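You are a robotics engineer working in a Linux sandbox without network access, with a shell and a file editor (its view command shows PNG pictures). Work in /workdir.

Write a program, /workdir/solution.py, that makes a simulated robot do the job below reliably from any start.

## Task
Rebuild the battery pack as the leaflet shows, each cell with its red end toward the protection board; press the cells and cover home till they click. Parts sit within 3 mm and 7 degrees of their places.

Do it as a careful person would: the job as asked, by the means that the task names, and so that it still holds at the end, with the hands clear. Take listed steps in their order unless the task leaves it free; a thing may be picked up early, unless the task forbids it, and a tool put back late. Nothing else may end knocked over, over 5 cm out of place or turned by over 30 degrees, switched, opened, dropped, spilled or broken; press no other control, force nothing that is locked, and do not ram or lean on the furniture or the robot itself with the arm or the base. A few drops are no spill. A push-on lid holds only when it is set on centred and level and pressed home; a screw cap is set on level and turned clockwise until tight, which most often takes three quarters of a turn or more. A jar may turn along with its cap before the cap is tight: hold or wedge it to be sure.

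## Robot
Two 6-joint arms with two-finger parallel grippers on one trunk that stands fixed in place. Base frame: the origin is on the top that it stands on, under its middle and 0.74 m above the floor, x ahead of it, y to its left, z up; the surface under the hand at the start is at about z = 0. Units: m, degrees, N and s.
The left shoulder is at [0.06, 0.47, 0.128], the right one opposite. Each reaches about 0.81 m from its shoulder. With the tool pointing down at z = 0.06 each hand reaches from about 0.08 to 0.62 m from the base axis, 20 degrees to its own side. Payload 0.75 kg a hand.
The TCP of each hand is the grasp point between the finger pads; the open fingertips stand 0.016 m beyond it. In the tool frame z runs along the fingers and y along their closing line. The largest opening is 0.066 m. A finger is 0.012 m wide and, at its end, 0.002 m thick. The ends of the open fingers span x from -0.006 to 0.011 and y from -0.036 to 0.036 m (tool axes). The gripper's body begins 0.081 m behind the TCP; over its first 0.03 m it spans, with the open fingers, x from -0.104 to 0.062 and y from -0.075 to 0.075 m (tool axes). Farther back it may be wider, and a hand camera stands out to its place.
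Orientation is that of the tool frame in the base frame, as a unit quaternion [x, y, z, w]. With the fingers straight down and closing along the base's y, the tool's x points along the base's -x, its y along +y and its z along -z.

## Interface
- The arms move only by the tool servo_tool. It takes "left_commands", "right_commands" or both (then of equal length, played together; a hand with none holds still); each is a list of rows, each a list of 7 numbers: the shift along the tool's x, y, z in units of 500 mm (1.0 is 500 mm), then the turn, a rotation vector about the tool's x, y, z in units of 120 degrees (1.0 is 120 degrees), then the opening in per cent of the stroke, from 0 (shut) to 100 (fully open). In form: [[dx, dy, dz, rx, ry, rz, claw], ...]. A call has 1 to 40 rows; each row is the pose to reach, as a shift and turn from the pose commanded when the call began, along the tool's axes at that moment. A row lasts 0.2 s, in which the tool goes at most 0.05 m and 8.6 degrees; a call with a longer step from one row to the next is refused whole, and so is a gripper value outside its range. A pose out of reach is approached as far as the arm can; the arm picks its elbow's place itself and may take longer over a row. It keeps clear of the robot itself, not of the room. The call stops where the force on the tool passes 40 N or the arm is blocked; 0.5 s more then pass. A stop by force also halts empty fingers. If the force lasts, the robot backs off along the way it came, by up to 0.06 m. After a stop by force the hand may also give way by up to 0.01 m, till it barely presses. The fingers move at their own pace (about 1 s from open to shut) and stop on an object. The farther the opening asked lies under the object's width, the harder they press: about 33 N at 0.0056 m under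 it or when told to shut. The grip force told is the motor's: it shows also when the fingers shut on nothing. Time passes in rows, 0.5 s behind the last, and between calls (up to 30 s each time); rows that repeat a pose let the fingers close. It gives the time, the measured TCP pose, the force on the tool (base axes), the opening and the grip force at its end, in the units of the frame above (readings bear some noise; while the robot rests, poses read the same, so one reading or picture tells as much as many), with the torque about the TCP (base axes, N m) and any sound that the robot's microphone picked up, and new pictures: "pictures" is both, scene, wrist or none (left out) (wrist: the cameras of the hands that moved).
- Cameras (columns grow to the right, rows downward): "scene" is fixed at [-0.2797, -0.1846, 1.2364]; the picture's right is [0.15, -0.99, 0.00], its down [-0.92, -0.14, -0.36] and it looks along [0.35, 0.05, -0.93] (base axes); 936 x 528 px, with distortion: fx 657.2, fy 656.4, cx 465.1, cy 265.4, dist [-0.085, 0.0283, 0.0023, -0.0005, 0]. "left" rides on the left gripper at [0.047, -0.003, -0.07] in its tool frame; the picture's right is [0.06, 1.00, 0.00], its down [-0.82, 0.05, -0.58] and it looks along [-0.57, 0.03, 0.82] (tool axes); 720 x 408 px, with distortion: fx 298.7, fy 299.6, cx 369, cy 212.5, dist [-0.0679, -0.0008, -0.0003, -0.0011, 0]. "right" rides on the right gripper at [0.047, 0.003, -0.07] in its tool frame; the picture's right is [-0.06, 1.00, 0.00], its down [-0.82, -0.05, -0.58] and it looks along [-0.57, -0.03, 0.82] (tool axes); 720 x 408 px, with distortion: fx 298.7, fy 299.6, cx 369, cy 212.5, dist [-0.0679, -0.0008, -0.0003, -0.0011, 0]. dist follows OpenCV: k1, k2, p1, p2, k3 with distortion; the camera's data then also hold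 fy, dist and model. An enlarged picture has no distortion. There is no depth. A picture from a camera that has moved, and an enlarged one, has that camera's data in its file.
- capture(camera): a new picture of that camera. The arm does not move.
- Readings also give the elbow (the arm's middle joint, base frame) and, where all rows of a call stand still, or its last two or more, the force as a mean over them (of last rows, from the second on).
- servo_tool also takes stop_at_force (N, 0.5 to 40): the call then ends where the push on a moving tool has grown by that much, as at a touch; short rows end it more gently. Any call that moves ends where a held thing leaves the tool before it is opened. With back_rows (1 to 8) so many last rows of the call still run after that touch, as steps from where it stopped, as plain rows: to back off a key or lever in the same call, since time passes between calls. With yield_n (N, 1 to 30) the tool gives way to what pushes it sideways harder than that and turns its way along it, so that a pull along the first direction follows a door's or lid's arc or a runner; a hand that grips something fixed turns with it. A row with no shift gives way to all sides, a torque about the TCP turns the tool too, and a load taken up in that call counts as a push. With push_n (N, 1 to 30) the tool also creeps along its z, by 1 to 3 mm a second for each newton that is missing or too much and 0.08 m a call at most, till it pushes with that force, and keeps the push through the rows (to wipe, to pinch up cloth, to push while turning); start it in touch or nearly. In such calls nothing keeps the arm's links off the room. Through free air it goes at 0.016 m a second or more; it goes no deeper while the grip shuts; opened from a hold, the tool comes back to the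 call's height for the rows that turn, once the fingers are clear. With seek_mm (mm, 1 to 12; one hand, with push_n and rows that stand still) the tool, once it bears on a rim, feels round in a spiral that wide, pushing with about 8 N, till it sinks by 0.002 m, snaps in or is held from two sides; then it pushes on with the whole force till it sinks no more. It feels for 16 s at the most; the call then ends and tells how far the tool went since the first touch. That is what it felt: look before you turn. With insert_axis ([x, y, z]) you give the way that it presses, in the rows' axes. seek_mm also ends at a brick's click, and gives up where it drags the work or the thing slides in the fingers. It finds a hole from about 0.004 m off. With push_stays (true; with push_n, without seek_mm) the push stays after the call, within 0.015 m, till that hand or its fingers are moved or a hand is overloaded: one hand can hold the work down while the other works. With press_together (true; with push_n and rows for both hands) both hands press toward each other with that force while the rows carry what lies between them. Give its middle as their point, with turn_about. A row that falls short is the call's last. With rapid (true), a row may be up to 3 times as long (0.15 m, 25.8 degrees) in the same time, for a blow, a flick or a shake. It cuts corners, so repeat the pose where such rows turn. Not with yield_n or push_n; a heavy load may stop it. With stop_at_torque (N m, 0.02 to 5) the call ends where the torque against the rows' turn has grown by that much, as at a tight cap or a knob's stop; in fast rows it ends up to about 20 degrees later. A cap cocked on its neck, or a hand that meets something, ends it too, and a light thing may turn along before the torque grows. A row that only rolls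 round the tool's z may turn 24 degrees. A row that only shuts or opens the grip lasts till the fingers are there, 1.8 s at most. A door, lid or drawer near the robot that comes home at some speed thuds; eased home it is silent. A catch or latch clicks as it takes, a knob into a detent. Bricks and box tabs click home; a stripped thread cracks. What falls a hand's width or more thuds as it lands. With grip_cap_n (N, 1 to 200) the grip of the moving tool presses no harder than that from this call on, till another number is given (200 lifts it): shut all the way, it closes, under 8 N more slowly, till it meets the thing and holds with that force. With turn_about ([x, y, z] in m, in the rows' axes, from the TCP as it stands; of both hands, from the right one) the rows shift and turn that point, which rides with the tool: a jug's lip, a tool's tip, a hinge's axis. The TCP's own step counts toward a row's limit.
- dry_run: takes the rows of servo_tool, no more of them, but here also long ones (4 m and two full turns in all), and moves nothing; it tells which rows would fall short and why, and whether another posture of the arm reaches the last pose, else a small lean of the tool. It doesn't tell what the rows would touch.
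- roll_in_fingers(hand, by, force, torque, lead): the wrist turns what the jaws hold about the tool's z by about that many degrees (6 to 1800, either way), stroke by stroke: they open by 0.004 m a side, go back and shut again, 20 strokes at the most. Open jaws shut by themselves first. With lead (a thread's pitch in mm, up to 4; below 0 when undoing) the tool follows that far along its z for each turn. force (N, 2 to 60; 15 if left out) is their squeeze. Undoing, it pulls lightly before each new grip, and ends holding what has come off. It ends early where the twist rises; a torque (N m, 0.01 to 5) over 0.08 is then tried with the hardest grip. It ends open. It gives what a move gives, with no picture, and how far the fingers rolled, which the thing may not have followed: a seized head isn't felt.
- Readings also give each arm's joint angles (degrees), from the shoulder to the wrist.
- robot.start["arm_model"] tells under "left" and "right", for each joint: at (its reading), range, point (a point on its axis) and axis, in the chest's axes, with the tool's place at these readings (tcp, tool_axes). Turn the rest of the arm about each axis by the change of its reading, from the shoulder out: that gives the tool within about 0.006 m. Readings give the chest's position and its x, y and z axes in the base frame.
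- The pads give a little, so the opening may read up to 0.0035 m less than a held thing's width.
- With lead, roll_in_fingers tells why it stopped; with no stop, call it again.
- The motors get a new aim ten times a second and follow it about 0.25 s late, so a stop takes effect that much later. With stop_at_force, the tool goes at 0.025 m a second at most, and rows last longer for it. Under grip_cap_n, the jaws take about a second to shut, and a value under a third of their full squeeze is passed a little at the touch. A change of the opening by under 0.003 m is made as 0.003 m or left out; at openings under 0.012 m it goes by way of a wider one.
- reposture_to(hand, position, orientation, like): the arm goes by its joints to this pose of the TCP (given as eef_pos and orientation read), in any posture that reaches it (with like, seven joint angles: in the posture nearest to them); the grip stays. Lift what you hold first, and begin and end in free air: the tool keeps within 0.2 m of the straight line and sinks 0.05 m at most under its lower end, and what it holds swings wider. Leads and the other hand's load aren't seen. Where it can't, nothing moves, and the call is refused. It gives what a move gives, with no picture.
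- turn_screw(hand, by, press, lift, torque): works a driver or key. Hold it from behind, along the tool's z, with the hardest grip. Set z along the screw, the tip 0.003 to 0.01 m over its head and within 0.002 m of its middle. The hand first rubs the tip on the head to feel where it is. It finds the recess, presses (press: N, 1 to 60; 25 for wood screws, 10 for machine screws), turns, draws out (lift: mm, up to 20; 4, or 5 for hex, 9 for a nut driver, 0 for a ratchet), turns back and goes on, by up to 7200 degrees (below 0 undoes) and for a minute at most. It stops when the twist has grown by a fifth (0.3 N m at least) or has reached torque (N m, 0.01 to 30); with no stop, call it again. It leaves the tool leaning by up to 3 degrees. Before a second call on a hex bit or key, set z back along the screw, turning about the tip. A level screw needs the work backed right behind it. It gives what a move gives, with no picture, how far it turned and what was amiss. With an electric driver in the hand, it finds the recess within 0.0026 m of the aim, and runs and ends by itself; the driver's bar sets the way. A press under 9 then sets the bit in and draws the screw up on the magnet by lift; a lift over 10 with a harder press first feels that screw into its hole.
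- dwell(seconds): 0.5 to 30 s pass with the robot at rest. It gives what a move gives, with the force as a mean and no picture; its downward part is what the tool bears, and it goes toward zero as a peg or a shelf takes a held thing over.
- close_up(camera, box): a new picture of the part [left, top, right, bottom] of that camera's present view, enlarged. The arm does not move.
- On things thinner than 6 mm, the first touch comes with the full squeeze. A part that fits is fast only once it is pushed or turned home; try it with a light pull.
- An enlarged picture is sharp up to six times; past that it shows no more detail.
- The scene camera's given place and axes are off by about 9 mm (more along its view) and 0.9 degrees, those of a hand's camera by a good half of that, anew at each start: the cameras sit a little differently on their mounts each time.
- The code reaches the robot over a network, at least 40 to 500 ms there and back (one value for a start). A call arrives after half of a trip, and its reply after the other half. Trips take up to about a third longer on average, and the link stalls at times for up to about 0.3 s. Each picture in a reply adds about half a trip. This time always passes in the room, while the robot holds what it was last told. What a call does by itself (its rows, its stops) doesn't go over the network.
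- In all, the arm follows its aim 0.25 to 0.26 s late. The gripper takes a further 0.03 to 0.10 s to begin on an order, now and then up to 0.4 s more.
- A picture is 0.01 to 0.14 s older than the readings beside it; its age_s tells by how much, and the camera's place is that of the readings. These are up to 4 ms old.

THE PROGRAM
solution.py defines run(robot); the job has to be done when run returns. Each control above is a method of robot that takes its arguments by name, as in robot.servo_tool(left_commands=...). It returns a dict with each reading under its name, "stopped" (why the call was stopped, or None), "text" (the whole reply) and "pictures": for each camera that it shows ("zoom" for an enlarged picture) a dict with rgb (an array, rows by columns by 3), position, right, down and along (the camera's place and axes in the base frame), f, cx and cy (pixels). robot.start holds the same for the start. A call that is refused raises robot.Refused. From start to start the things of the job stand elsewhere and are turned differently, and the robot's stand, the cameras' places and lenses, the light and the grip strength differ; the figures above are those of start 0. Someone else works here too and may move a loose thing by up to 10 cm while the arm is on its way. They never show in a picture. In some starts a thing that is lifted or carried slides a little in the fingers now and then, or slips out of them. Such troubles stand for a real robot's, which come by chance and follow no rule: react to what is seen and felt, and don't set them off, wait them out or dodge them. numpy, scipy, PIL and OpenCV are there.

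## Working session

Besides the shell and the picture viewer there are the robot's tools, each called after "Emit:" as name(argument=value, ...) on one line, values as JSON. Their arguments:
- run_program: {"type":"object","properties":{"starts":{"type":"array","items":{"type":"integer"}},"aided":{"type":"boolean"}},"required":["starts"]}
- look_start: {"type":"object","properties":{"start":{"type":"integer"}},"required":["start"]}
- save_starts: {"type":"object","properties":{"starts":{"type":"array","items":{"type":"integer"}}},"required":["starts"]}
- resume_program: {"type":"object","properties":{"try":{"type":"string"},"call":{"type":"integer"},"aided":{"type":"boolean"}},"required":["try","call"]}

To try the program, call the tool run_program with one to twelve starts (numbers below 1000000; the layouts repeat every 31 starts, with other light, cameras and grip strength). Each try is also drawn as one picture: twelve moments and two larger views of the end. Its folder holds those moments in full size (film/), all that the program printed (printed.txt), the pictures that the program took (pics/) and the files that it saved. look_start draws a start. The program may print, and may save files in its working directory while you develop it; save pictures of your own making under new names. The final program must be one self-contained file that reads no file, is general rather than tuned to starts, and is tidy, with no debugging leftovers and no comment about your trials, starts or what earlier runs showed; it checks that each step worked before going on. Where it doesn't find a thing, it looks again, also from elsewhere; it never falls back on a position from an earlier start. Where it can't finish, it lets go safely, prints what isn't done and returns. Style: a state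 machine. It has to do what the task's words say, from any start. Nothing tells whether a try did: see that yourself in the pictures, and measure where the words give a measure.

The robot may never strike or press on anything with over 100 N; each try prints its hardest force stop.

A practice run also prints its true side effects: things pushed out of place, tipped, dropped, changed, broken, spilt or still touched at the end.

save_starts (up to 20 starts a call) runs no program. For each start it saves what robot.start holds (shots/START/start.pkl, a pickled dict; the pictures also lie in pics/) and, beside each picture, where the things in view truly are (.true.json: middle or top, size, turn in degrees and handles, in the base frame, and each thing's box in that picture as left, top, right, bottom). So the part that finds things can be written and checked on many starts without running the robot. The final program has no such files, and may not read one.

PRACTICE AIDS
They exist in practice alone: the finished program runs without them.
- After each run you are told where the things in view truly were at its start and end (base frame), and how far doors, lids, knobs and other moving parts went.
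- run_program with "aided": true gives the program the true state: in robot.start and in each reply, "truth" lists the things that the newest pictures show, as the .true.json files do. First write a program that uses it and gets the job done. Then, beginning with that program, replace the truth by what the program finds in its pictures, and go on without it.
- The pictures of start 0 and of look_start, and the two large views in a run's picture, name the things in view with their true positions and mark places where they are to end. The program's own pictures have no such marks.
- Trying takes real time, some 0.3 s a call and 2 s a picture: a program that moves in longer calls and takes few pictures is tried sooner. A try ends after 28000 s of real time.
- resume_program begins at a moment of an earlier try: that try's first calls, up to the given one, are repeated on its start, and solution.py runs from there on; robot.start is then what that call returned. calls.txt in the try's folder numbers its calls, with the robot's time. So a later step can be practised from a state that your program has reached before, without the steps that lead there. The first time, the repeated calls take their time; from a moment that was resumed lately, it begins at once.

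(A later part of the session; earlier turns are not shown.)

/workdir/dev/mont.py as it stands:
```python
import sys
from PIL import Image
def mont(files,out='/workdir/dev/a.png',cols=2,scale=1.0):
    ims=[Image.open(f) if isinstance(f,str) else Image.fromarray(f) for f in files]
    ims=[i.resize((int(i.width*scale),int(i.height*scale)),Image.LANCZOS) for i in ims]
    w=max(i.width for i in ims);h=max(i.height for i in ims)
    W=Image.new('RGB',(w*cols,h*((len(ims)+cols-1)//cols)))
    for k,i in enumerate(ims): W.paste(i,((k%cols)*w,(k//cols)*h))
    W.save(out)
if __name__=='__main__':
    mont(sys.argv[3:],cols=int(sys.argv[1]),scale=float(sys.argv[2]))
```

```bash
cd /workdir; sed -n 250,490p src/70_job.py
```

```text
        found = T is not None and not self.bench.in_place(part.kind, T, arm.camera())
        if found:
            part.T = Part(part.kind, T).T
        return found

    def inspect(self):
        """Looks over all that the cover will hide; what doesn't clearly sit right is checked on its own."""
        arm = view = None
        for seat in self.bench.seats[:-1]:
            if view is None or not seat.holds(self.seated(view, arm, seat)):
                arm, view = self.look_at(seat.poses[0][:3, 3], 150)
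                if view is not None and not (self.sight_shell(view, arm) and seat.holds(self.seated(view, arm, seat))):
                    self.doubtful.append(seat)
        self.inspected = True
        return self.choose

    def take_aim(self):
        """Sights the shell with the empty hand, from where the cover will hide it."""
        plan, arm = self.plan, self.plan.arm
        arm.opening = STROKE
        there = self.travel(arm, plan.seat.ways[0, 0] @ inv(plan.part.T) @ plan.grasp)
        return self.approach if there and self.sight_shell(arm.look(), arm) else self.survey

    def examine(self, seat):
        """Looks closely at a seat; gives the pose of a part that lies in it or nearly so, or None."""
        part = Part(seat.kind, raised(seat.poses[0], 4))
        self.bench.loose.append(part)
        arm, view = self.look_at(part.T[:3, 3], 150, surround(part.T, seat.kind.solids, 25))
        self.bench.loose.remove(part)
        if view is None:
            return None
        self.sight_shell(view, arm, [solid.at(inv(arm.camera()) @ part.T) for solid in seat.kind.solids])
        T = self.seated(view, arm, seat)
        return T if seat.holds(T) else refine_part(view, inv(self.shell) @ arm.camera(), part, arm.blinds())

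    def sight_shell(self, view, arm, load=()):
        """Notes where a hand's picture shows the shell; tells whether it does."""
        T = best_fit(fit_shell(view, arm, self.bench.pack(), search, load) for search in (0, 9, 30))
        self.shell, self.witness = np.eye(4) if T is None else self.keep_centred(arm.camera() @ T, 4), arm
        return T is not None

    def seated(self, view, arm, seat):
        """The pose of a part that a hand's picture shows in a seat, or None."""
        return find_seated(view, inv(self.shell) @ arm.camera(), seat, arm.blinds())

    def approach(self):
        """Hovers over the part and measures it with the hand's camera."""
        arm, part = self.plan.arm, self.plan.part
        for _ in range(3):
            plan, hover = self.plan, self.plan.grasp @ pose((0, 0, -HOVER))
            arm.opening = min(plan.opening + 21, STROKE)
            if not self.travel(arm, hover, (plan.grasp, lifted(plan.grasp))):
                self.bench.barred.append((arm, plan.grasp))
                return self.choose
            if not self.measure(arm.look(surround(part.T, part.kind.solids, 14)), arm, part):
                self.bench.barred.append((arm, plan.grasp))
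                return self.look_around
            self.plan = self.bench.replan(plan)
            distance, angle = gap(self.plan.grasp, plan.grasp)
            if not np.isfinite(self.plan.cost) or self.plan.arm is not arm:
                break
            if distance < 18 and angle < 20:
                return self.grasp
        return self.choose

    def look_around(self):
        """The part isn't where it was: looks for it nearby, else over the whole table."""
        arm, lost = self.plan.arm, self.plan.part
        self.bench.loose.remove(lost)
        arm.opening = STROKE
        arm.glide(raised(arm.tool(), 40))
        area = lost.T[:2, 3:] + (-150, 150)
        self.note(arm.look(), arm.camera(), area, arm.blinds(), 6.0)
        if not self.missing(lost.kind):
            return self.choose
        self.ghosts.append(lost)
        return self.survey

    def grasp(self):
        """Closes the fingers on the part and lifts it."""
        plan, arm = self.plan, self.plan.arm
        near = plan.grasp @ pose((0, 0, -20))
        arm.opening = plan.opening
        arm.glide(near)
        arm.settle(near, 1.0, 1.5)
        arm.glide(plan.grasp, pace=5)
        if gap(arm.tool(), plan.grasp)[0] < 7:
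            arm.settle(plan.grasp, 1.5, 1.0, 2, 2)
            arm.grip(0)
            tip = move(arm.tool(), TIP)
            held = inv(arm.tool()) @ pose(tip, turn(EZ, plan.twist)) @ pose(-tip) @ plan.part.T
            held[1, 3] = 0
            self.take(held)
        if not self.holding():
            self.bench.barred.append((arm, plan.grasp))
            self.let_go()
            return self.choose
        self.bench.loose.remove(plan.part)
        arm.glide(raised(arm.tool(), LIFT), lifted(arm.tool()))
        return self.carry

    def take(self, held):
        self.hold = inv(unrolled(held, -EZ) if self.plan.part.kind.round else held)

    def best_way(self):
        plan = self.plan
        costs = self.bench.layings(plan.seat, self.hold[None], np.array([plan.width]))[plan.arm][:, 0]
        costs += [gap(plan.arm.tool(), way[0] @ self.hold)[1] / 90 for way in plan.seat.ways]
        return plan.seat.ways[costs.argmin()] if np.isfinite(costs.min()) and self.bench.ready(plan.seat) else None

    def carry(self):
        """Brings the part over its seat, and measures both the part in the fingers and the shell."""
        plan, arm, kind = self.plan, self.plan.arm, self.plan.part.kind
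        for _ in range(3):
            self.way = self.best_way()
            if not self.holding() or self.way is None or not self.travel(arm, self.way[0] @ self.hold):
                break
            view = arm.look(surround(arm.tool() @ inv(self.hold), kind.solids, 22))
            held = refine_held(view, arm, kind, inv(self.hold))
            if held is None:
                break
            self.take(held)
            load = [solid.at(inv(arm.mount) @ held) for solid in kind.solids]
            if not (kind is COVERS or self.sight_shell(view, arm, load) or self.sight_shell(arm.look(), arm, load)):
                break
            self.way = self.best_way()
            if self.way is not None and gap(arm.tool(), self.way[0] @ self.hold)[1] < 20:
                return self.lay
        return self.recover

    def lay(self):
        """Lowers the part into its seat and lets go."""
        seat, arm = self.plan.seat, self.plan.arm
        goals = self.shell @ self.way @ self.hold
        arm.clicked = False
        for goal in goals[1:seat.free]:
            arm.glide(goal, pace=4)
            arm.settle(goal, 0.7, 1.3, 0.6 if seat.kind is COVERS else 1.2, 4)
            if arm.bearing:
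                return self.back_off
        arm.glide(*goals[seat.free:], pace=3)
        if not self.holding():
            return self.recover
        if (inv(self.shell) @ arm.tool() @ inv(self.hold) - seat.poses[0])[2, 3] > seat.proud:
            return self.back_off
        self.let_go()
        self.seat, self.inspected = seat, seat.kind is COVERS
        seat.clicked, seat.presses = arm.clicked, 0
        return self.check if seat.top is None else self.press

    def press(self):
        """Pushes on the part with the fingertips, harder and harder till it clicks: on its middle, then toward its ends."""
        seat, worker = self.seat, self.witness
        opening, reach = (9, 15) if seat.kind.round else (20, 70)
        spot = seat.poses[0][:2, 3] + ((0, -reach, reach)[seat.presses], 0)
        seat.presses += 1
        angles = np.array(list(product((0, 180), (0, -8, 8, -16, 16), (0, -4, 4, -8, 8, -12, 12))))
        poses = np.array([hand((*spot, seat.top + 14), *each) for each in angles])
        costs = (angles[:, 1] / 8) ** 2 + (angles[:, 2] / 4) ** 2 + (poses[:, :3, 0] @ worker.tool()[:3, 0] < 0)
        arm, T = self.bench.cheapest(poses, costs, opening, self.arms)
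        if arm is None:
            return self.check
        arm.opening, arm.clicked = opening, seat.clicked
        T = self.shell @ T if arm is worker else T
        if not self.travel(arm, T):
            return self.check
        arm.settle(T, 1.0, 2.0)
        arm.glide(raised(T, -9.5), pace=3)
        sunk = arm.push(PUSHES, move(T, TIP)[2] - 12)
        arm.glide(raised(arm.tool(), 20))
        seat.clicked = arm.clicked
        seat.filled = seat.clicked and sunk
        return self.choose if seat.filled else self.check

    def check(self):
        """Looks whether the part sits in its seat. If it nearly does it is pressed again, else it counts as loose."""
        seat = self.seat
        T = self.examine(seat)
        seat.filled = seat.holds(T) and (seat.top is None or seat.clicked)
        if seat.filled:
            return self.choose
        if seat.top is not None and seat.presses < 3 and seat.holds(T, 4, 9, 9):
            return self.press
        if T is None:
            return self.survey
        self.bench.loose.append(Part(seat.kind, T))
        return self.choose

    # ------------------------------------------------------------ when something has gone amiss

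    def back_off(self):
        """The part has met something on its way in: lifts it for another try or, after some, puts it down to see what."""
        plan = self.plan
        plan.arm.glide(raised(plan.arm.tool(), 25))
        plan.misses += 1
        if plan.misses < MOST_MISSES:
            return self.retry(plan.seat, self.carry)
        self.doubtful.append(plan.seat)
        return self.recover

    def put_down(self):
        """Sets a part that is still in the fingers down on a free spot."""
        arm = self.plan.arm
        for _ in range(3):
            spot = self.bench.resting_place(self.plan, self.hold) if self.holding() else None
            if spot is not None and self.travel(arm, raised(spot, 30) @ self.hold):
                arm.glide(raised(spot, 9) @ self.hold)
                break
        if self.holding():
            points = move(arm.tool() @ inv(self.hold), self.plan.part.kind.points)
            arm.glide(raised(arm.tool(), floor(points.mean(0)) - points[:, 2].min()), pace=4)
        self.let_go()

    def recover(self):
        if self.hold is not None:
            self.put_down()
        return self.survey

    def give_up(self, trouble):
        self.trouble = trouble
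        return self.finish

    def finish(self):
        """Lets go of everything and takes the hands away."""
        if self.hold is not None:
            self.put_down()
        if self.calibration is not None:
            self.park(*self.arms)
        return self.report

    def report(self):
        left = [seat.name for seat in self.bench.seats if not seat.filled]
        print(f"Stopped because {self.trouble}. Not done: {', '.join(left)}." if left else "The pack is assembled.")


def run(robot):
    Job(robot).run()
```

```bash
cd /workdir; cat dev/lg.sh; cat dev/debug.py | head -120; grep -n "" runs/034_start420034/log.txt | awk -F: '1' | wc -l
```

```text
#!/bin/bash
# lg.sh RUN START : filtered log
grep -v "glide True\|settle True\|lead_for \|pic \|width" /workdir/runs/$(printf %03d $1)_start$2/log.txt


# ================= dev logging (not part of the final program)
import pickle as _pk, re as _re, time as _time, traceback as _tb, io as _io
np.set_printoptions(precision=1, suppress=True, linewidth=200)
_LOG, _OUT, _J, _N, _T = [], [], [], [0], []
def _p(*a): _OUT.append(' '.join(x if isinstance(x, str) else ('%.2f' % x if isinstance(x, (float, np.floating)) else str(x)) for x in a))
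def _xt(r): return [l for l in r['text'].split('\n') if not _re.match(r'(left|right)_(eef_pos|orientation|ft_force|moment|gripper_width|finger_force|joint angles|elbow|mean force):|time:|stops so far|chest |(left|right) joints allow', l)]
def _f(T): return '(%.1f %.1f %.1f|y%.1f p%.1f r%.1f)' % (*T[:3, 3], heading(T[:3, 0]), np.degrees(np.arcsin(T[2, 0])), np.degrees(np.arcsin(T[2, 1])))
def _h(T): return '(%.1f %.1f %.1f|t%.0f)' % (*move(T, TIP), tilt(T))
class _Robot:
    def __init__(s, r): s.r, s.start, s.Refused, s.last = r, r.start, r.Refused, None
    def servo_tool(s, **k):
        _N[0] += 1
        if _N[0] > globals().get('MAX_CALLS', 750): raise RuntimeError('dev cap')
        try: t = _time.time(); r = s.r.servo_tool(**k); _T.append(('s', len(list(k.values())[0]), _time.time() - t, r['time']))
        except s.Refused as e: _p('   REFUSED', str(e)[:200]); raise
        s.last = r; side = list(k)[0].split('_')[0]; F = np.array(r[side + '_ft_force'])
        if _xt(r) or r['stopped'] or np.linalg.norm(F) > 22: _p('   ! call', _N[0], side, r['stopped'], str(_xt(r))[:260], F)
        return r
    def dry_run(s, **k):
        _N[0] += 1; t = _time.time(); r = s.r.dry_run(**k); _T.append(('d', len(list(k.values())[0]), _time.time() - t, 0))
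        if 'short' in r['text']: _p('   dry', r['text'][:300])
        return r
    def close_up(s, **k):
        _N[0] += 1; t = _time.time(); r = s.r.close_up(**k); _T.append((k['camera'], r['pictures']['zoom']['f'], _time.time() - t, 0)); p = dict(r['pictures']['zoom']); p['rgb'] = cv2.imencode('.jpg', np.ascontiguousarray(p['rgb']), [1, 96, cv2.IMWRITE_JPEG_SAMPLING_FACTOR, cv2.IMWRITE_JPEG_SAMPLING_FACTOR_444])[1]
        e = dict(name=_STATE[0], camera=k['camera'], pic=p, truth=r.get('truth'), scene=_J[0].scene, base=_J[0].arms[0].base)
        for a in _J[0].arms:
            if a.side == k['camera']: e.update(q=a.q, w=a.width, tool=a.tool(), mount=a.mount, hold=_J[0].hold)
        e['placed'] = [(x.kind.name, x.T) for x in _J[0].bench.placed()]; e['loose'] = [(x.kind.name, x.T) for x in _J[0].bench.loose]
        if _J[0].plan: e['part'] = (_J[0].plan.part.kind.name, _J[0].plan.part.T)
        _LOG.append(e); _p('   pic', len(_LOG) - 1, k['camera'], 'f%.0f' % p['f']); return r
_STATE = ['']
def _wrap_state(name):
    fn = getattr(Job, name)
    def w(s):
        _STATE[0] = name; t = _time.process_time(); _p('>', name, 'call', _N[0]); nxt = fn(s)
        if name == 'choose' and s.plan: _p('   plan', s.plan.seat.name, s.plan.arm.side, s.plan.cost, _f(s.plan.part.T), _h(s.plan.grasp), 'try', s.plan.seat.tries, 'twist', s.plan.twist)
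        if name in ('survey', 'search', 'look_around'): _p('   loose', *[x.kind.name[:2] + _f(x.T) for x in s.bench.loose])
        if name == 'approach' and s.plan: _p('   plan', s.plan.arm.side, s.plan.cost, _h(s.plan.grasp))
        if name == 'grasp': _p('   width', s.plan.arm.width, 'held', _f(inv(s.hold)) if s.hold is not None else None)
        if name == 'calibrate': _p('   x', s.calibration.x, 'res', np.abs(s.calibration.misses(s.calibration.x)[30:]).max())
        _SEQ.append(name); _CPU[name] = _CPU.get(name, 0) + _time.process_time() - t
        return nxt
    setattr(Job, name, w)
_SEQ, _CPU = [], {}
for _n in 'begin scout survey calibrate search choose reconsider inspect take_aim approach look_around grasp carry lay back_off press check recover finish'.split():
    if hasattr(Job, _n): _wrap_state(_n)
_kc = Job.keep_centred
def _kc2(s, shell, tol):
    r = _kc(s, shell, tol)
    if r is not shell: _p('   RECENTRED', _f(shell))
    return r
Job.keep_centred = _kc2
_fo = fit_outline; _FITS = []
def fit_outline(*a, **k):
    f = _fo(*a, **k); _FITS.append(f); return f
def _wrap_fn(name, show):
    fn = globals()[name]
    def w(*a, **k):
        _FITS.clear(); r = fn(*a, **k); _p('  ', name, show(r, *a), *['%.2f/%d(e%.2f/%d)' % (f.support, len(f.found), f.found[f.ends].mean() if f.ends.any() else 0, f.ends.sum()) for f in _FITS[:6]]); return r
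    globals()[name] = w
_o = lambda r, *a: None if r is None else _f(r)
_wrap_fn('refine_part', _o); _wrap_fn('refine_held', _o); _wrap_fn('find_fixture', _o); _wrap_fn('find_shell', _o)
_wrap_fn('fit_shell', lambda r, v, arm, *a: unstep(inv(r.hinge) @ arm.camera() @ r.T @ r.hinge) / DEGREES)
_wrap_fn('fit_fingertips', lambda r, *a: move(r.T, TIP)); _wrap_fn('find_seated', lambda r, v, c, seat, b: '%s %s %s' % (seat.holds(r), seat.name, _f(c @ _FITS[-1].T)))
def _wrap_arm(name, show):
    fn = getattr(Arm, name)
    def w(s, *a, **k):
        r = fn(s, *a, **k); _p('     ', name, r, *show(s, *a)); return r
    setattr(Arm, name, w)
_F = lambda s: np.array((_J[0].robot.last or _J[0].robot.start)[s.side + '_ft_force'])
_wrap_arm('settle', lambda s, T, *a: (move(s.tool(), TIP) - move(T, TIP), gap(s.tool(), T)[1]))
_wrap_arm('glide', lambda s, *T: (_h(s.tool()), move(s.tool(), TIP) - move(T[-1], TIP), _F(s)))
_wrap_arm('grip', lambda s, o: (o, s.width, _h(s.tool())))
_wrap_arm('lead_for', lambda s, o: (o, _h(s.tool()), _F(s)))
def run(robot):
    t0 = _time.time(); j = Job(_Robot(robot)); _J.append(j)
    if 'STOP_AT' in globals(): setattr(Job, STOP_AT, lambda s: s.finish)
    try: j.run()
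    except Exception: _p(_tb.format_exc()); print(_tb.format_exc()[-300:])
    finally:
        _p('cpu', str({k: round(v) for k, v in _CPU.items()}))
        open('log.txt', 'w').write('\n'.join(_OUT) + '\n'); _pk.dump(_LOG, open('log.pkl', 'wb')); _pk.dump((t0, _time.time(), _T), open('time.pkl', 'wb'))
        print(''.join(x[:2] + ' ' for x in _SEQ if x not in ('grasp', 'carry', 'lay', 'approach')), len(_LOG), 'pics', _N[0], 'calls')
440
```

```bash
cd /workdir; cat dev/base.py dev/show.py; ls dev; ls runs/034_start420034
```

```text
import glob,pickle,sys,time,json,os
def load(upto='99'):
    src=''.join(open(f).read() for f in sorted(glob.glob('/workdir/src/*.py')) if os.path.basename(f)[:2]<=upto)
    g={}; exec(compile(src,'solution','exec'),g); return g
globals().update({k:v for k,v in load(os.environ.get('UPTO','99')).items() if k!='__builtins__'})
np.set_printoptions(precision=2,suppress=True,linewidth=170)
from PIL import Image
sys.path.insert(0,'/workdir/dev')
from mont import mont
def overlay(view,solids,T,blockers=(),up=1,img=None,reach=3):
    if img is None: img=cv2.resize(view.rgb.astype(np.uint8),None,fx=up,fy=up,interpolation=cv2.INTER_CUBIC)
    tags,points,_,inward,target,strength=match(view,solids,T,reach,blockers)
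    px=view.pixels(move(T,points)); miss=((target-px)*inward).sum(1)
    for p,m,s in zip(px,miss,strength):
        q=np.round((p+0.5)*up-0.5).astype(int)
        cv2.rectangle(img,tuple(map(int,q)),tuple(map(int,q+(up>1))),(0,255,0) if (abs(m)<1.2 and s>.25) else (255,0,255),-1)
    return img
def undist(p):
    K=np.array([[p['f'],0,p['cx']],[0,p.get('fy',p['f']),p['cy']],[0,0,1]]); K2=K.copy(); K2[1,1]=p['f']
    q=dict(p); q['rgb']=cv2.undistort(np.ascontiguousarray(p['rgb']),K,np.array(p['dist']),None,K2); return View.of(q)
def loadlog(d):
    d=glob.glob("/workdir/runs/%03d_start%s"%(int(str(d).split(":")[0]),(str(d).split(":")+["*"])[1]))[0]
    L=pickle.load(open(d+'/log.pkl','rb'))
    for e in L:
        if e['pic']['rgb'].ndim<3: e['pic']['rgb']=cv2.imdecode(e['pic']['rgb'],1)
    return L
class LoggedArm:
    def __init__(s,e): s.e=e; s.mount=e['mount']; s.width=e['w']
    def camera(s): return s.e['tool']@s.mount
    def tool(s): return s.e['tool']
    def blinds(s): return [x.at(inv(s.mount)) for x in fingers(s.width)]
KINDS={k.name:k for k in (CELLS,PCBS,COVERS)} if 'COVERS' in globals() else {}
def gam(im): return (255*(np.clip(im,0,255)/255)**0.7).astype(np.uint8)
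from base import *
L=loadlog(sys.argv[1])
if len(sys.argv)==2: print([(i,e['name']) for i,e in enumerate(L)]); sys.exit()
mont([(255*(L[int(a)]['pic']['rgb']/255)**0.7).astype(np.uint8) for a in sys.argv[2:]])
P0.pkl
P1.pkl
P2.pkl
a.png
b.png
ba.py
base.py
build.sh
c.png
cal.pkl
cams.pkl
covstat.py
debug.py
doubt.py
drop.py
e1.py
e10.py
e11.py
e12.py
e13.py
e14.py
e2.py
e3.py
e4.py
e5.py
e6.py
e7.py
e8.py
e9.py
exp2.py
exp3.py
exp4.py
exp5.py
exp6.py
explib.py
fing.py
geo1.py
geo2.py
geo3.py
geo4.py
geo5.py
graspstat.py
lay.py
laystat.py
lean.py
lg.sh
m0.png
m12.png
m18.png
m24.png
m30.png
m6.png
mc1.py
mont.py
o0.txt
o1.txt
old_kin.py
pcbstat.py
pcbx.py
plan1.py
plan2.py
probe1.py
probe2.py
show.py
sub.py
t1.py
t10.py
t11.py
t12.py
t13.py
t14.py
t15.py
t16.py
t17.py
t18.py
t19.py
t2.py
t20.py
t21.py
t22.py
t23.py
t24.py
t25.py
t26.py
t27.py
t28.py
t29.py
t3.py
t30.py
t31.py
t32.py
t33.py
t34.py
t35.py
t36.py
t37.py
t38.pkl
t38.py
t39.py
t3b.py
t4.py
t40.py
t41.py
t42.py
t43.py
t44.py
t45.py
t46.py
t47.py
t48.py
t49.py
t5.py
t50.py
t51.py
t52.py
t53.py
t54.pkl
t54.py
t6.py
t7.py
t8.py
t9.py
tm.py
trans.py
u1.py
u2.py
u3.pkl
u3.py
u4.py
u5.py
xlib.py
xlib2.py
calls.txt
film
film.png
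log.pkl
log.txt
pics
printed.txt
solution.py
time.pkl
```

```bash
cd /workdir; awk '/call 26[0-9]|call 27[0-9]/{f=1} f' runs/034_start420034/log.txt | grep -v "lead_for" | head -130 | cut -c1-220
```

```text
   ! call 264 left None ['heard: snap'] [ 0.3 -1.  12.3]
      glide True (-13.0 -16.3 55.6|t4) [ 0.6 -1.5  1.3] [ 0.2 -0.3 -3.2]
> choose call 267
   plan cell 3 of the near row left 19.48 (-89.9 -132.4 9.1|y-5.4 p-0.0 r-0.0) (-65.7 -136.2 6.5|t31) try 1 twist 0
> approach call 267
   pic 33 left f576
   refine_part (-88.6 -134.1 9.1|y-2.8 p1.1 r0.0) 0.94/272(e1.00/60)
   pic 34 left f468
   refine_part (-88.5 -134.3 9.1|y-2.5 p1.6 r-0.0) 0.93/220(e0.93/68)
   plan left 7.56 (-88.5 -135.8 6.5|t30)
> grasp call 273
      glide True (-89.5 -125.7 23.6|t30) [-0.9  0.1 -0.3] [ 0.4 -0.3  2.9]
      settle True [-0.9  0.1 -0.3] 0.44
      glide True (-86.8 -131.6 12.3|t30) [1.7 4.2 5.8] [ 6.6  3.2 18. ]
      grip True 31.10 30.60 (-87.0 -134.3 14.4|t30)
      glide True (-86.6 -137.1 36.1|t30) [ 0.5 -2.7 -8.3] [ 1.2 -0.4 -3.7]
   width 31.30 held None
> choose call 277
   plan cell 3 of the near row left 7.54 (-88.5 -134.3 9.1|y-2.5 p1.6 r-0.0) (-88.5 -135.8 6.5|t30) try 2 twist 0
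> approach call 277
   pic 35 left f492
   refine_part (-90.2 -134.3 9.1|y-5.4 p-2.6 r-0.0) 0.90/227(e0.97/69)
   plan left 8.11 (-90.1 -135.8 6.5|t30)
> grasp call 281
      glide True (-91.4 -126.8 21.1|t31) [-0.3 -1.  -2.6] [ 1.4 -0.8  2.8]
      settle True [-0.2 -0.7  0.8] 0.44
      glide True (-90.0 -131.7 12.9|t31) [0.  4.1 6.4] [ 4.3  4.9 15.9]
      grip True 31.80 31.30 (-90.3 -134.7 14.9|t31)
      glide True (-90.5 -136.6 36.8|t30) [-0.2 -1.9 -8.1] [ 0.3  1.1 -4.6]
   width 32.00 held None
> choose call 286
   plan cell 3 of the near row left 7.99 (-90.2 -134.3 9.1|y-5.4 p-2.6 r-0.0) (-98.0 -135.0 6.9|t30) try 3 twist 0
> approach call 286
   pic 36 left f505
   refine_part (-88.6 -134.4 9.1|y-2.7 p1.3 r0.0) 0.83/218(e0.69/74)
   pic 37 left f509
   refine_part (-89.7 -134.2 9.3|y-3.2 p0.3 r0.0) 0.90/236(e1.00/78)
   plan left 10.32 (-88.9 -135.4 6.7|t29)
> grasp call 294
      glide True (-94.1 -128.7 25.1|t29) [-0.  -1.4  0.9] [ 2.2 -4.3 -0.9]
      settle True [-0.1  0.1  0.9] 0.43
   ! call 300 left None [] [ 5.6 16.2 26. ]
      glide True (-90.8 -131.5 12.5|t29) [-1.8  3.9  5.8] [ 5.6 16.2 26. ]
      grip True 31.10 30.30 (-91.0 -134.4 14.1|t30)
      glide True (-87.6 -135.4 36.3|t29) [ 3.4 -1.  -7.8] [ 0.5 -0.5 -4.5]
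   width 30.90 held None
> choose call 302
   plan cell 3 of the near row left 8.84 (-89.7 -134.2 9.3|y-3.2 p0.3 r-0.0) (-97.4 -135.3 6.7|t31) try 4 twist 0
> approach call 302
   pic 38 left f506
   refine_part (-88.7 -134.1 9.1|y-2.7 p1.3 r-0.0) 0.84/217(e0.67/76)
   pic 39 left f520
   refine_part (-89.8 -134.1 9.1|y-3.3 p0.3 r0.0) 0.88/237(e1.00/78)
   pic 40 left f485
   refine_part (-89.7 -133.6 9.6|y-4.1 p-0.9 r-0.0) 0.69/197(e0.42/84) 0.95/220(e0.95/86)
   plan left 11.82 (-89.2 -134.5 7.9|t33)
> grasp call 314
      glide True (-93.1 -124.1 25.8|t33) [0.7 0.4 1.2] [-3.1  3.9  1.7]
      settle True [ 0.6 -0.2 -0. ] 0.66
   ! call 317 left None [] [ 7.  13.  23.5]
      glide True (-91.3 -130.0 13.7|t33) [-2.1  4.6  5.8] [ 7.  13.  23.5]
      grip True 31.10 30.90 (-91.2 -132.8 15.7|t34)
      glide True (-89.3 -134.7 36.7|t33) [ 1.9 -1.9 -9. ] [ 1.2  0.8 -3.9]
   width 31.60 held None
> choose call 319
   plan cell 3 of the near row left 19.16 (-89.7 -133.6 9.6|y-4.1 p-0.9 r-0.0) (-65.5 -136.8 6.6|t31) try 5 twist 0
> approach call 319
   pic 41 left f559
   refine_part (-88.4 -134.1 9.1|y-2.6 p1.6 r-0.0) 0.89/269(e0.98/58)
   pic 42 left f522
   refine_part (-89.9 -134.2 9.2|y-3.3 p0.3 r0.0) 0.83/237(e1.00/78)
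   plan left 19.82 (-66.0 -136.7 7.6|t36)
> grasp call 326
      glide True (-66.5 -123.4 24.2|t36) [-1.1  1.6  0.3] [-2.9  5.   1. ]
      settle False [ 1.6 -0.8  2.4] 0.42
      glide True (-65.5 -129.7 13.8|t36) [0.5 7.  6.1] [ 6.9  3.3 19.2]
      grip True 31.50 30.60 (-65.7 -132.2 16.0|t37)
      glide True (-68.3 -135.9 35.4|t36) [ -2.5  -3.7 -10.6] [ 0.4  0.5 -3.5]
   width 30.90 held None
> choose call 336
   plan cell 3 of the near row left 18.52 (-89.9 -134.2 9.2|y-3.3 p0.3 r-0.0) (-66.0 -136.7 7.6|t36) try 6 twist 0
> approach call 336
   pic 43 left f568
   refine_part (-89.3 -133.7 9.3|y-3.6 p-0.0 r-0.0) 0.94/270(e1.00/57)
   plan left 18.55 (-65.4 -136.3 7.6|t36)
> grasp call 340
      glide True (-62.5 -126.4 24.7|t36) [ 2.2 -1.8  0.8] [ 0.6 -0.9  3. ]
      settle True [ 0.5 -0.6  0. ] 0.28
      glide True (-66.6 -131.0 13.7|t36) [-1.1  5.3  6.1] [ 4.7  0.9 13.2]
      grip True 31.50 30.90 (-66.9 -133.7 15.9|t36)
      glide True (-67.3 -136.2 37.6|t36) [-0.4 -2.5 -8.3] [ 0.2  0.2 -3.6]
   width 32.00 held None
> choose call 350
   plan cell 3 of the near row left 26.09 (-89.3 -133.7 9.3|y-3.6 p-0.0 r-0.0) (-81.3 -134.2 9.3|t37) try 7 twist 0
> approach call 350
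   pic 44 left f532
   refine_part (-90.0 -134.2 9.3|y-3.4 p0.1 r-0.0) 0.68/219(e0.52/87) 0.90/232(e0.98/84)
   plan left 20.16 (-82.2 -135.3 8.6|t37)
> grasp call 354
      glide True (-76.2 -124.8 24.8|t37) [ 2.6 -1.   0.2] [ 1.4 -0.1  3.3]
      settle True [-0.3  0.8 -0. ] 0.25
      glide True (-80.7 -135.7 11.0|t37) [ 1.5 -0.4  2.5] [ 2.  -1.8  4. ]
      settle False [ 1.6 -0.1  2.2] 0.98
      grip True 0 17.00 (-82.3 -135.4 8.0|t37)
      glide True (-78.3 -111.9 52.2|t37) [-3.  -1.  -4.2] [-0.1  1.  -4.7]
   width 17.00 held (-4.9 0.0 15.6|y0.8 p-7.5 r0.0)
> carry call 362
   pic 45 left f350
   refine_held (-5.0 -0.1 16.2|y0.6 p-7.9 r0.0) 0.93/164(e0.96/83)
   fit_shell [ 0.3 -0.3  0.8  0.2 -0.2  0.2] 0.92/576(e0.83/75)
> lay call 365
      glide True (-71.4 -15.5 48.9|t6) [-0.   0.1  0.8] [1.4 0.2 1.6]
      settle True [-0.   0.1  0.8] 0.20
      glide True (-71.5 -16.0 38.4|t6) [-0.3 -0.5 -0.2] [-1.6 -1.3  2.4]
      settle True [-0.3 -0.5 -0.2] 0.44
      glide True (-73.5 -15.7 30.7|t9) [ 1.2 -0.2  4. ] [-2.   6.6  6.6]
      grip True 25.00 24.80 (-73.6 -15.7 30.7|t9)
      glide True (-73.9 -15.7 56.2|t10) [-0.3 -0.  -4.6] [ 0.2  0.6 -3.6]
> press call 370
      settle True [-0.1  0.3  0.5] 0.59
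      glide True (-82.5 -15.7 39.7|t0) [-0.7 -0.2  1.6] [-0.7  2.5  5.5]
   ! call 376 left None ['heard: snap'] [ 1.2 -3.8 12.4]
      glide True (-84.6 -16.3 55.4|t0) [-0.7 -0.7  1.3] [ 0.4 -0.2 -2.9]
> choose call 379
   plan cover left 0.00 (20.5 88.8 4.7|y0.1 p0.2 r-0.0) (20.4 88.8 10.7|t0) try 1 twist 0
> inspect call 379
   pic 46 left f228
   fit_shell [ 0.5  0.4  0.  -0.  -0.   0.3] 0.90/534(e0.86/215)
   find_seated True protection board (103.9 0.2 19.7|y-90.3 p-0.3 r-0.3) 0.85/185(e0.81/59)
   find_seated True cell 1 of the far row (56.5 14.7 27.3|y-0.3 p-0.4 r0.2) 0.89/138(e0.78/45)
```

```bash
cd /workdir; cat dev/lean.py; cat dev/build.sh; cat dev/graspstat.py; cat dev/mc1.py; cat dev/plan1.py
```

```text
MAX_CALLS = 5000
_grasps = Bench.grasps
WANT = [None]
def _g2(s, part):
    poses, costs = _grasps(s, part)
    if WANT[0] is not None:
        lean = np.abs(np.degrees(np.arcsin(np.clip(poses[..., 2, 1], -1, 1))))
        pen = 3 * np.abs(lean - WANT[0]) + 100 * (part.kind.twists != 0)
        costs = {a: c + pen for a, c in costs.items()}
    return poses, costs
Bench.grasps = _g2
def _close(s, how):
    plan, arm = s.plan, s.plan.arm
    near = plan.grasp @ pose((0, 0, -20))
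    arm.opening = plan.opening
    arm.glide(near); arm.settle(near, 1.0, 1.5)
    goal = raised(plan.grasp, -1.5) if how in 'DE' else plan.grasp
    arm.glide(goal, pace=5)
    if how in 'AB': arm.settle(goal, 1.5, 1.0, 2, 2)
    if how == 'A' and arm.bearing: arm.glide(raised(arm.tool(), arm.above(plan.grasp)))
    if how in 'CE':
        arm.grip(plan.width + 2)
        arm.settle(goal, 1.5, 1.0, 2, 2)
    F0 = _F(arm)
    arm.grip(0)
    tip = move(arm.tool(), TIP)
    held = inv(arm.tool()) @ plan.part.T
    held[1, 3] = 0
    s.take(held)
    return F0, _F(arm), tip - move(plan.grasp, TIP)
RES = []
def _exp(s):
    part = min((p for p in s.bench.loose if p.kind is CELLS), key=lambda p: np.linalg.norm(p.T[:2, 3] - SPOT))
    home = part.T.copy(); seat = s.bench.seats[4]
    for lean, how in TRIALS:
        WANT[0] = lean
        for _ in range(3):
            kind = CELLS
            s.plan = s.bench.best(part, s.bench.grasps(part), seat, {a: np.zeros((1, len(kind.grips))) for a in s.arms})
            if not np.isfinite(s.plan.cost): nxt = None; break
            nxt = s.approach()
            if nxt == s.grasp: break
            if nxt == s.look_around:
                s.look_around(); s.bench.barred = []
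                part = min((p for p in s.bench.loose if p.kind is CELLS), key=lambda p: np.linalg.norm(p.T[:2, 3] - SPOT))
        if nxt != s.grasp: RES.append('%d %s no plan' % (lean, how)); s.bench.barred = []; continue
        plan, arm = s.plan, s.plan.arm
        F0, F1, miss = _close(s, how); w = arm.width
        out = '%d %s %s tilt %.0f lean %.0f at %s plan z %.1f F %s %s miss %s w %.1f' % (lean, how, arm.side, tilt(plan.grasp), np.degrees(np.arcsin(plan.grasp[2, 1])), part.T[:3, 3], move(plan.grasp, TIP)[2], F0, F1, miss, w)
        if s.holding():
            there = arm.tool()
            arm.glide(raised(arm.tool(), 20))
            if s.holding():
                view = arm.look(surround(arm.tool() @ inv(s.hold), CELL, 22))
                held = refine_held(view, arm, CELLS, inv(s.hold))
                out += ' held ' + (_f(held) if held is not None else 'None')
                if held is not None: s.take(held)
                T = arm.tool() @ inv(s.hold)
                goal = pose(np.r_[home[:2, 3], 9.1 + floor(home[:3, 3])] - T[:3, 3]) @ arm.tool()
                arm.glide(raised(goal, 6)); arm.glide(raised(goal, -0.5), pace=3)
                part.T = unrolled(arm.tool() @ inv(s.hold))
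            else: out += ' LOST'
        else: out += ' EMPTY'
        s.hold = None; arm.grip(25); arm.glide(arm.tool() @ pose((0, 0, -30)))
        RES.append(out); _p('RES', out)
    print('\n'.join(RES))
    return s.finish
Job.choose = _exp
#!/bin/bash
# build.sh [final | EXTRA python line]
cd /workdir
if [ "$1" = final ]; then cat src/*.py > solution.py; else (cat src/*.py dev/debug.py; echo "$1") > solution.py; fi
python -c "import ast;ast.parse(open('/workdir/solution.py').read())" && python -m pyflakes solution.py 2>/dev/null | head
import glob,re,sys
for f in sorted(glob.glob('/workdir/runs/%s_*/log.txt'%sys.argv[1])):
    if '024_start700045' in f: continue
    S=re.split(r'\n> ',open(f).read()); kind=None
    for k,s in enumerate(S):
        m=re.search(r'plan (protection|cell|cover).*twist (\S+)',s)
        if m: kind,tw=m.groups()
        if s.startswith('grasp') and kind=='cell':
            p=re.findall(r'plan \w+ (\S+) \((\S+) (\S+) (\S+)\|t(\d+)\)',S[k-1])[-1]
            part=re.findall(r'refine_part (\(.*?\))',S[k-1])[-1]
            g=re.findall(r'glide \w+ (\(.*?\)) (\[.*?\]) (\[.*?\])',s); gr=re.findall(r'grip True 0 (\S+) (\(.*?\))',s)
            h=re.findall(r'refine_held \((\S+) \S+ (\S+)\|y\S+ p(\S+)',S[k+1])
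            ok=S[k+1][:5]+'>'+S[k+2][:3]
            if int(p[4])>=int(sys.argv[2]) or ok!='carry>lay':
                print(f.split('/')[-2].replace('_start',':').ljust(10),'cost',p[0].rjust(5),'t'+p[4],'tw',tw,part.split('|')[0][1:].ljust(19),'z',p[3],g[1][1].ljust(17),g[1][2].ljust(19),'rel' if len(g)>3 else '   ',gr[0][0] if gr else '-',gr[0][1].split()[-1] if gr else '-',*(h[0] if h else ()),ok)
from plan1 import *
from multiprocessing import Pool
def case(seed):
    rs=np.random.RandomState(seed); n=seed%31; B=bench(n)
    for a in B.arms: a.offsets=np.r_[rs.normal(-0.6,1.0),rs.normal(0,[.8,.8,2,2,2])]
    kind=[PCBS,CELLS,PCBS,CELLS,CELLS,PCBS,COVERS][seed%7]
    part=rs.choice([p for p in B.loose if p.kind is kind]); T0=part.T
    for _ in range(200):
        a=rs.uniform(0,2*np.pi); d=rs.uniform(50,100); xy=T0[:2,3]+d*np.array([np.cos(a),np.sin(a)])
        T=pose((*xy,kind.rest+floor(xy)),turn(EZ,heading(T0[:3,0])+rs.uniform(-90,90)*(kind is not COVERS)))
        if len({floor(c) for c in move(T,kind.bulk[0].corners)})>1 or floor(xy)>5: continue
        if clearance(GROUND,raised(T,2)[None],kind.points)[0]<1 or clearance(B.obstacles(part),T[None],kind.points)[0]<6: continue
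        break
    else: return None
    part.T=T
    if kind is not PCBS: B.loose=[p for p in B.loose if p.kind is not PCBS]; B.seats[0].filled=True
    if kind is COVERS:
        B.loose=[part]
        for s in B.seats[:-1]: s.filled=True
    return B,part
def behind(B,part):
    q=move(inv(B.arms[0].base),part.T[:3,3]); W=np.radians(76.4)
    return q,min(-((q[0]-60)*np.sin(W)-(s*q[1]+470)*np.cos(W)) for s in (1,-1))
def one(seed):
    c=case(seed)
    if c is None: return None
    B,part=c; t=time.time(); poses,costs=B.grasps(part); best=min(c.min() for c in costs.values())
    T=poses.reshape(-1,4,4)[np.min([c.ravel() for c in costs.values()],0).argmin()]
    return seed,part.kind.name[:2],best,tilt(T),*behind(B,part),part.T,time.time()-t
if __name__=='__main__':
    with Pool(2) as P: R=[r for r in P.map(one,range(int(sys.argv[1]),int(sys.argv[2]))) if r]
    for k in ('pr','ce','co'):
        M=[r for r in R if r[1]==k]; print(k,len(M),'inf',sum(not np.isfinite(r[2]) for r in M),'>30',sum(30<r[2]<np.inf for r in M),'time %.2f'%np.mean([r[-1] for r in M]))
        for r in sorted(M,key=lambda r:r[5]):
            if r[2]>float(sys.argv[3]): print('   %d L%d cost %.0f t%.0f base(%.0f,%.0f) behind %.0f work(%.0f,%.0f|%.0f)'%(r[0],r[0]%31,r[2],r[3],*r[4][:2],r[5],*r[6][:2,3],heading(r[6][:3,0])))
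from base import *
from lay import layout
def bench(n):
    st=pickle.load(open(f'../shots/{n}/start.pkl','rb')); l=layout(n)
    arms=[Arm(type('R',(),dict(start=st))(),s) for s in ('right','left')]
    for a in arms: a.base=l['Bw']
    B=Bench(arms); lf=[t for t in l['raw'] if t['name']=='battery leaflet'][0]
    LT=l['Bw']@pose(np.r_[np.array(lf['centre'][:2])*1e3,0],turn(EZ,lf['yaw']))@pose((0,-96.5,0))
    B.fixtures=dict(leaflet=[s.at(LT) for s in LEAFLET],tray=[s.at(l['tray']@pose((0,0,-20))) for s in TRAY])
    def lift(T,kind):
        T=T.copy(); 
        if kind is CELLS and 9.5<T[2,3]<13.9: T[2,3]=14
        if kind is PCBS and 1<T[2,3]<5: T[2,3]=5
        return Part(kind,T)
    B.loose=[lift(T,CELLS) for T in l['cells']]+[lift(l['board'],PCBS),Part(COVERS,l['cover'])]
    return B
if __name__=='__main__':
  for n in map(int,sys.argv[1:]) if len(sys.argv)>1 else range(31):
    B=bench(n); t0=time.time(); out=[]
    while not all(s.filled for s in B.seats):
        p=B.plans()[0]; g=inv(p.part.T)@p.grasp
        out.append('%s%.0f/t%.0f'%(p.arm.side[0],p.cost,tilt(p.grasp))+('(%.0f,%.0f z%.1f)'%(*p.part.T[:2,3],move(g,TIP)@g[:3,2]) if p.cost>6 else ''))
        B.loose.remove(p.part); p.seat.filled=True
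    print(n,'%.1fs'%(time.time()-t0),*out)
```

```bash
cd /workdir; grep -n "loose\|plan " runs/034_start420034/log.txt | cut -c1-330 | head -30; ./dev/lg.sh 34 420030 | cut -c1-240 | sed -n '/call 2[12][0-9]/,$p' | head -60
```

```text
12:   loose ce(164.3 -80.2 14.1|y171.4 p-0.0 r0.0) ce(-166.2 -85.6 14.1|y142.2 p-0.0 r0.0) ce(-189.8 33.1 14.0|y177.0 p-0.0 r0.0) ce(-89.9 -132.4 9.1|y-5.4 p-0.0 r-0.0) ce(-19.0 -114.8 14.1|y102.4 p0.0 r0.0) co(20.5 88.8 4.7|y0.1 p0.2 r-0.0) pr(236.9 -80.8 -0.0|y-78.4 p0.0 r0.0)
55:   loose ce(164.3 -80.2 14.1|y171.4 p-0.0 r0.0) ce(-166.2 -85.6 14.1|y142.2 p-0.0 r0.0) ce(-189.8 33.1 14.0|y177.0 p-0.0 r0.0) ce(-89.9 -132.4 9.1|y-5.4 p-0.0 r-0.0) ce(-19.0 -114.8 14.1|y102.4 p0.0 r0.0) co(20.5 88.8 4.7|y0.1 p0.2 r-0.0) pr(236.9 -80.8 -0.0|y-78.4 p0.0 r0.0) ce(-212.8 100.4 12.5|y-95.2 p-1.4 r0.0)
57:   plan protection board right 2.63 (236.9 -80.8 -0.0|y-78.4 p0.0 r0.0) (236.9 -80.8 9.0|t12) try 1 twist 0
61:   plan right 2.75 (236.4 -79.0 9.0|t12)
87:   plan cell 1 of the far row left 0.69 (-189.8 33.1 14.0|y177.0 p-0.0 r0.0) (-189.8 33.1 7.0|t0) try 1 twist 0
91:   plan left 0.84 (-191.7 33.1 7.2|t1)
121:   plan cell 2 of the far row left 1.97 (-166.2 -85.6 14.1|y142.2 p-0.0 r0.0) (-159.6 -91.5 8.2|t10) try 1 twist 0
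125:   plan left 1.74 (-166.7 -87.3 8.7|t12)
155:   plan cell 3 of the far row left 9.08 (-19.0 -114.8 14.1|y102.4 p0.0 r0.0) (-19.8 -108.9 9.5|t25) try 1 twist 0
159:   plan left 11.43 (-17.4 -117.3 8.8|t28)
191:   plan cell 1 of the near row right 4.17 (164.3 -80.2 14.1|y171.4 p-0.0 r0.0) (156.2 -80.5 9.4|t18) try 1 twist 0
195:   plan right 4.30 (155.6 -80.5 9.2|t18)
226:   plan cell 2 of the near row left 5.28 (-212.8 100.4 12.5|y-95.2 p-1.4 r0.0) (-214.0 100.6 8.7|t18) try 1 twist 0
230:   plan left 5.23 (-214.7 106.1 9.5|t20)
260:   plan cell 3 of the near row left 19.48 (-89.9 -132.4 9.1|y-5.4 p-0.0 r-0.0) (-65.7 -136.2 6.5|t31) try 1 twist 0
266:   plan left 7.56 (-88.5 -135.8 6.5|t30)
275:   plan cell 3 of the near row left 7.54 (-88.5 -134.3 9.1|y-2.5 p1.6 r-0.0) (-88.5 -135.8 6.5|t30) try 2 twist 0
279:   plan left 8.11 (-90.1 -135.8 6.5|t30)
288:   plan cell 3 of the near row left 7.99 (-90.2 -134.3 9.1|y-5.4 p-2.6 r-0.0) (-98.0 -135.0 6.9|t30) try 3 twist 0
294:   plan left 10.32 (-88.9 -135.4 6.7|t29)
304:   plan cell 3 of the near row left 8.84 (-89.7 -134.2 9.3|y-3.2 p0.3 r-0.0) (-97.4 -135.3 6.7|t31) try 4 twist 0
312:   plan left 11.82 (-89.2 -134.5 7.9|t33)
322:   plan cell 3 of the near row left 19.16 (-89.7 -133.6 9.6|y-4.1 p-0.9 r-0.0) (-65.5 -136.8 6.6|t31) try 5 twist 0
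328:   plan left 19.82 (-66.0 -136.7 7.6|t36)
337:   plan cell 3 of the near row left 18.52 (-89.9 -134.2 9.2|y-3.3 p0.3 r-0.0) (-66.0 -136.7 7.6|t36) try 6 twist 0
341:   plan left 18.55 (-65.4 -136.3 7.6|t36)
350:   plan cell 3 of the near row left 26.09 (-89.3 -133.7 9.3|y-3.6 p-0.0 r-0.0) (-81.3 -134.2 9.3|t37) try 7 twist 0
354:   plan left 20.16 (-82.2 -135.3 8.6|t37)
384:   plan cover left 0.00 (20.5 88.8 4.7|y0.1 p0.2 r-0.0) (20.4 88.8 10.7|t0) try 1 twist 0
399:   plan cover left 0.00 (20.5 88.8 4.7|y0.1 p0.2 r-0.0) (20.4 88.8 10.7|t0) try 2 twist 0
> press call 215
   ! call 221 left None ['heard: snap'] [ 0.5 -0.9 12.4]
   ! call 222 left None [] [ 0.3  1.6 23. ]
> choose call 224
   plan cell 1 of the near row right 11.64 (130.6 -214.6 9.1|y-148.5 p-0.0 r0.0) (137.5 -211.5 7.4|t34) try 1 twist 0
> approach call 224
   refine_part None 0.02/255(e0.05/73) 0.04/275(e0.15/67) 0.03/249(e0.07/72) 0.06/258(e0.09/57) 0.06/273(e0.09/81)
   plan right 11.64 (137.5 -211.5 7.4|t34)
> look_around call 230
   loose co(19.8 88.7 4.7|y0.1 p-0.0 r-0.2) ce(142.9 -268.7 5.7|y-36.5 p1.5 r-0.0)
> choose call 232
   plan cell 1 of the near row right inf (142.9 -268.7 5.7|y-36.5 p1.5 r-0.0) (144.0 -274.9 2.7|t64) try 2 twist 0
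> reconsider call 232
   refine_part (141.9 -266.8 9.1|y-36.5 p1.0 r0.0) 0.99/198(e0.98/58)
> choose call 236
   plan cell 1 of the near row right 53.73 (141.9 -266.8 9.1|y-36.5 p1.0 r-0.0) (123.3 -251.1 10.0|t49) try 3 twist 0
> approach call 236
   refine_part (141.9 -266.4 9.1|y-36.1 p0.9 r-0.0) 0.95/219(e0.96/85)
   plan right 53.75 (123.2 -250.9 10.0|t49)
> grasp call 240
      settle False [1.7 2.3 0.8] 0.72
      grip True 0 15.20 (122.6 -250.9 11.0|t49)
   ! call 246 right stopped in row 3 (right hand): the held thing left the tool; the commanded pose is now the measured one ['stopped in row 3 (right hand): the held thing left the tool; the commanded pose is now the measured one'] [-0.6 -1
      glide False (125.5 -251.5 25.4|t49) [-10.  -29.5 -28.1] [-0.6 -1.6  2.2]
> carry call 246
> recover call 246
      grip True 25.00 25.00 (125.6 -251.3 25.2|t49)
> survey call 248
   find_shell (-0.1 0.2 -0.4|y-0.0 p0.2 r-0.1) 0.81/1049(e0.73/353) 0.44/1013(e0.19/329) 0.41/1053(e0.05/349)
   loose co(19.7 88.7 4.7|y0.1 p-0.0 r-0.2)
> search call 251
   loose co(19.7 88.7 4.7|y0.1 p-0.0 r-0.2) ce(136.3 -275.9 6.8|y-40.5 p-0.3 r-0.0)
> choose call 265
   plan cell 1 of the near row right inf (136.3 -275.9 6.8|y-40.5 p-0.3 r-0.0) (136.9 -282.1 3.6|t63) try 4 twist 0
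> reconsider call 265
   refine_part (135.5 -274.3 9.1|y-40.1 p0.8 r-0.0) 0.92/228(e0.79/80)
> choose call 268
   plan cell 1 of the near row right inf (135.5 -274.3 9.1|y-40.1 p0.8 r-0.0) (136.1 -280.6 6.0|t64) try 5 twist 0
> reconsider call 268
   refine_part (135.5 -274.2 9.1|y-40.1 p1.0 r0.0) 0.92/238(e0.82/84)
> choose call 271
   plan cell 1 of the near row right inf (135.5 -274.2 9.1|y-40.1 p1.0 r-0.0) (136.2 -280.4 6.0|t64) try 6 twist 0
> reconsider call 271
   refine_part (135.4 -273.8 9.1|y-40.1 p0.9 r0.0) 0.93/226(e0.83/81)
> choose call 274
   plan cell 1 of the near row right inf (135.4 -273.8 9.1|y-40.1 p0.9 r-0.0) (136.1 -280.1 6.0|t64) try 7 twist 0
> reconsider call 274
   refine_part (135.4 -274.0 9.1|y-40.0 p1.0 r0.0) 0.93/225(e0.84/79)
> choose call 277
   plan cell 1 of the near row right inf (135.4 -274.0 9.1|y-40.0 p1.0 r-0.0) (136.1 -280.2 6.0|t64) try 8 twist 0
> reconsider call 277
   refine_part (135.3 -273.9 9.1|y-40.1 p0.9 r0.0) 0.93/237(e0.83/84)
> choose call 280
   plan cell 1 of the near row right inf (135.3 -273.9 9.1|y-40.1 p0.9 r-0.0) (136.0 -280.1 6.0|t64) try 9 twist 0
> reconsider call 280
   refine_part (135.3 -273.8 9.1|y-40.0 p0.9 r-0.0) 0.94/222(e0.83/78)
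> choose call 283
   plan cell 1 of the near row right inf (135.3 -273.8 9.1|y-40.0 p0.9 r-0.0) (136.0 -280.0 6.0|t64) try 10 twist 0
> reconsider call 283
   refine_part (135.3 -274.2 9.1|y-40.0 p0.9 r0.0) 0.94/230(e0.84/82)
```

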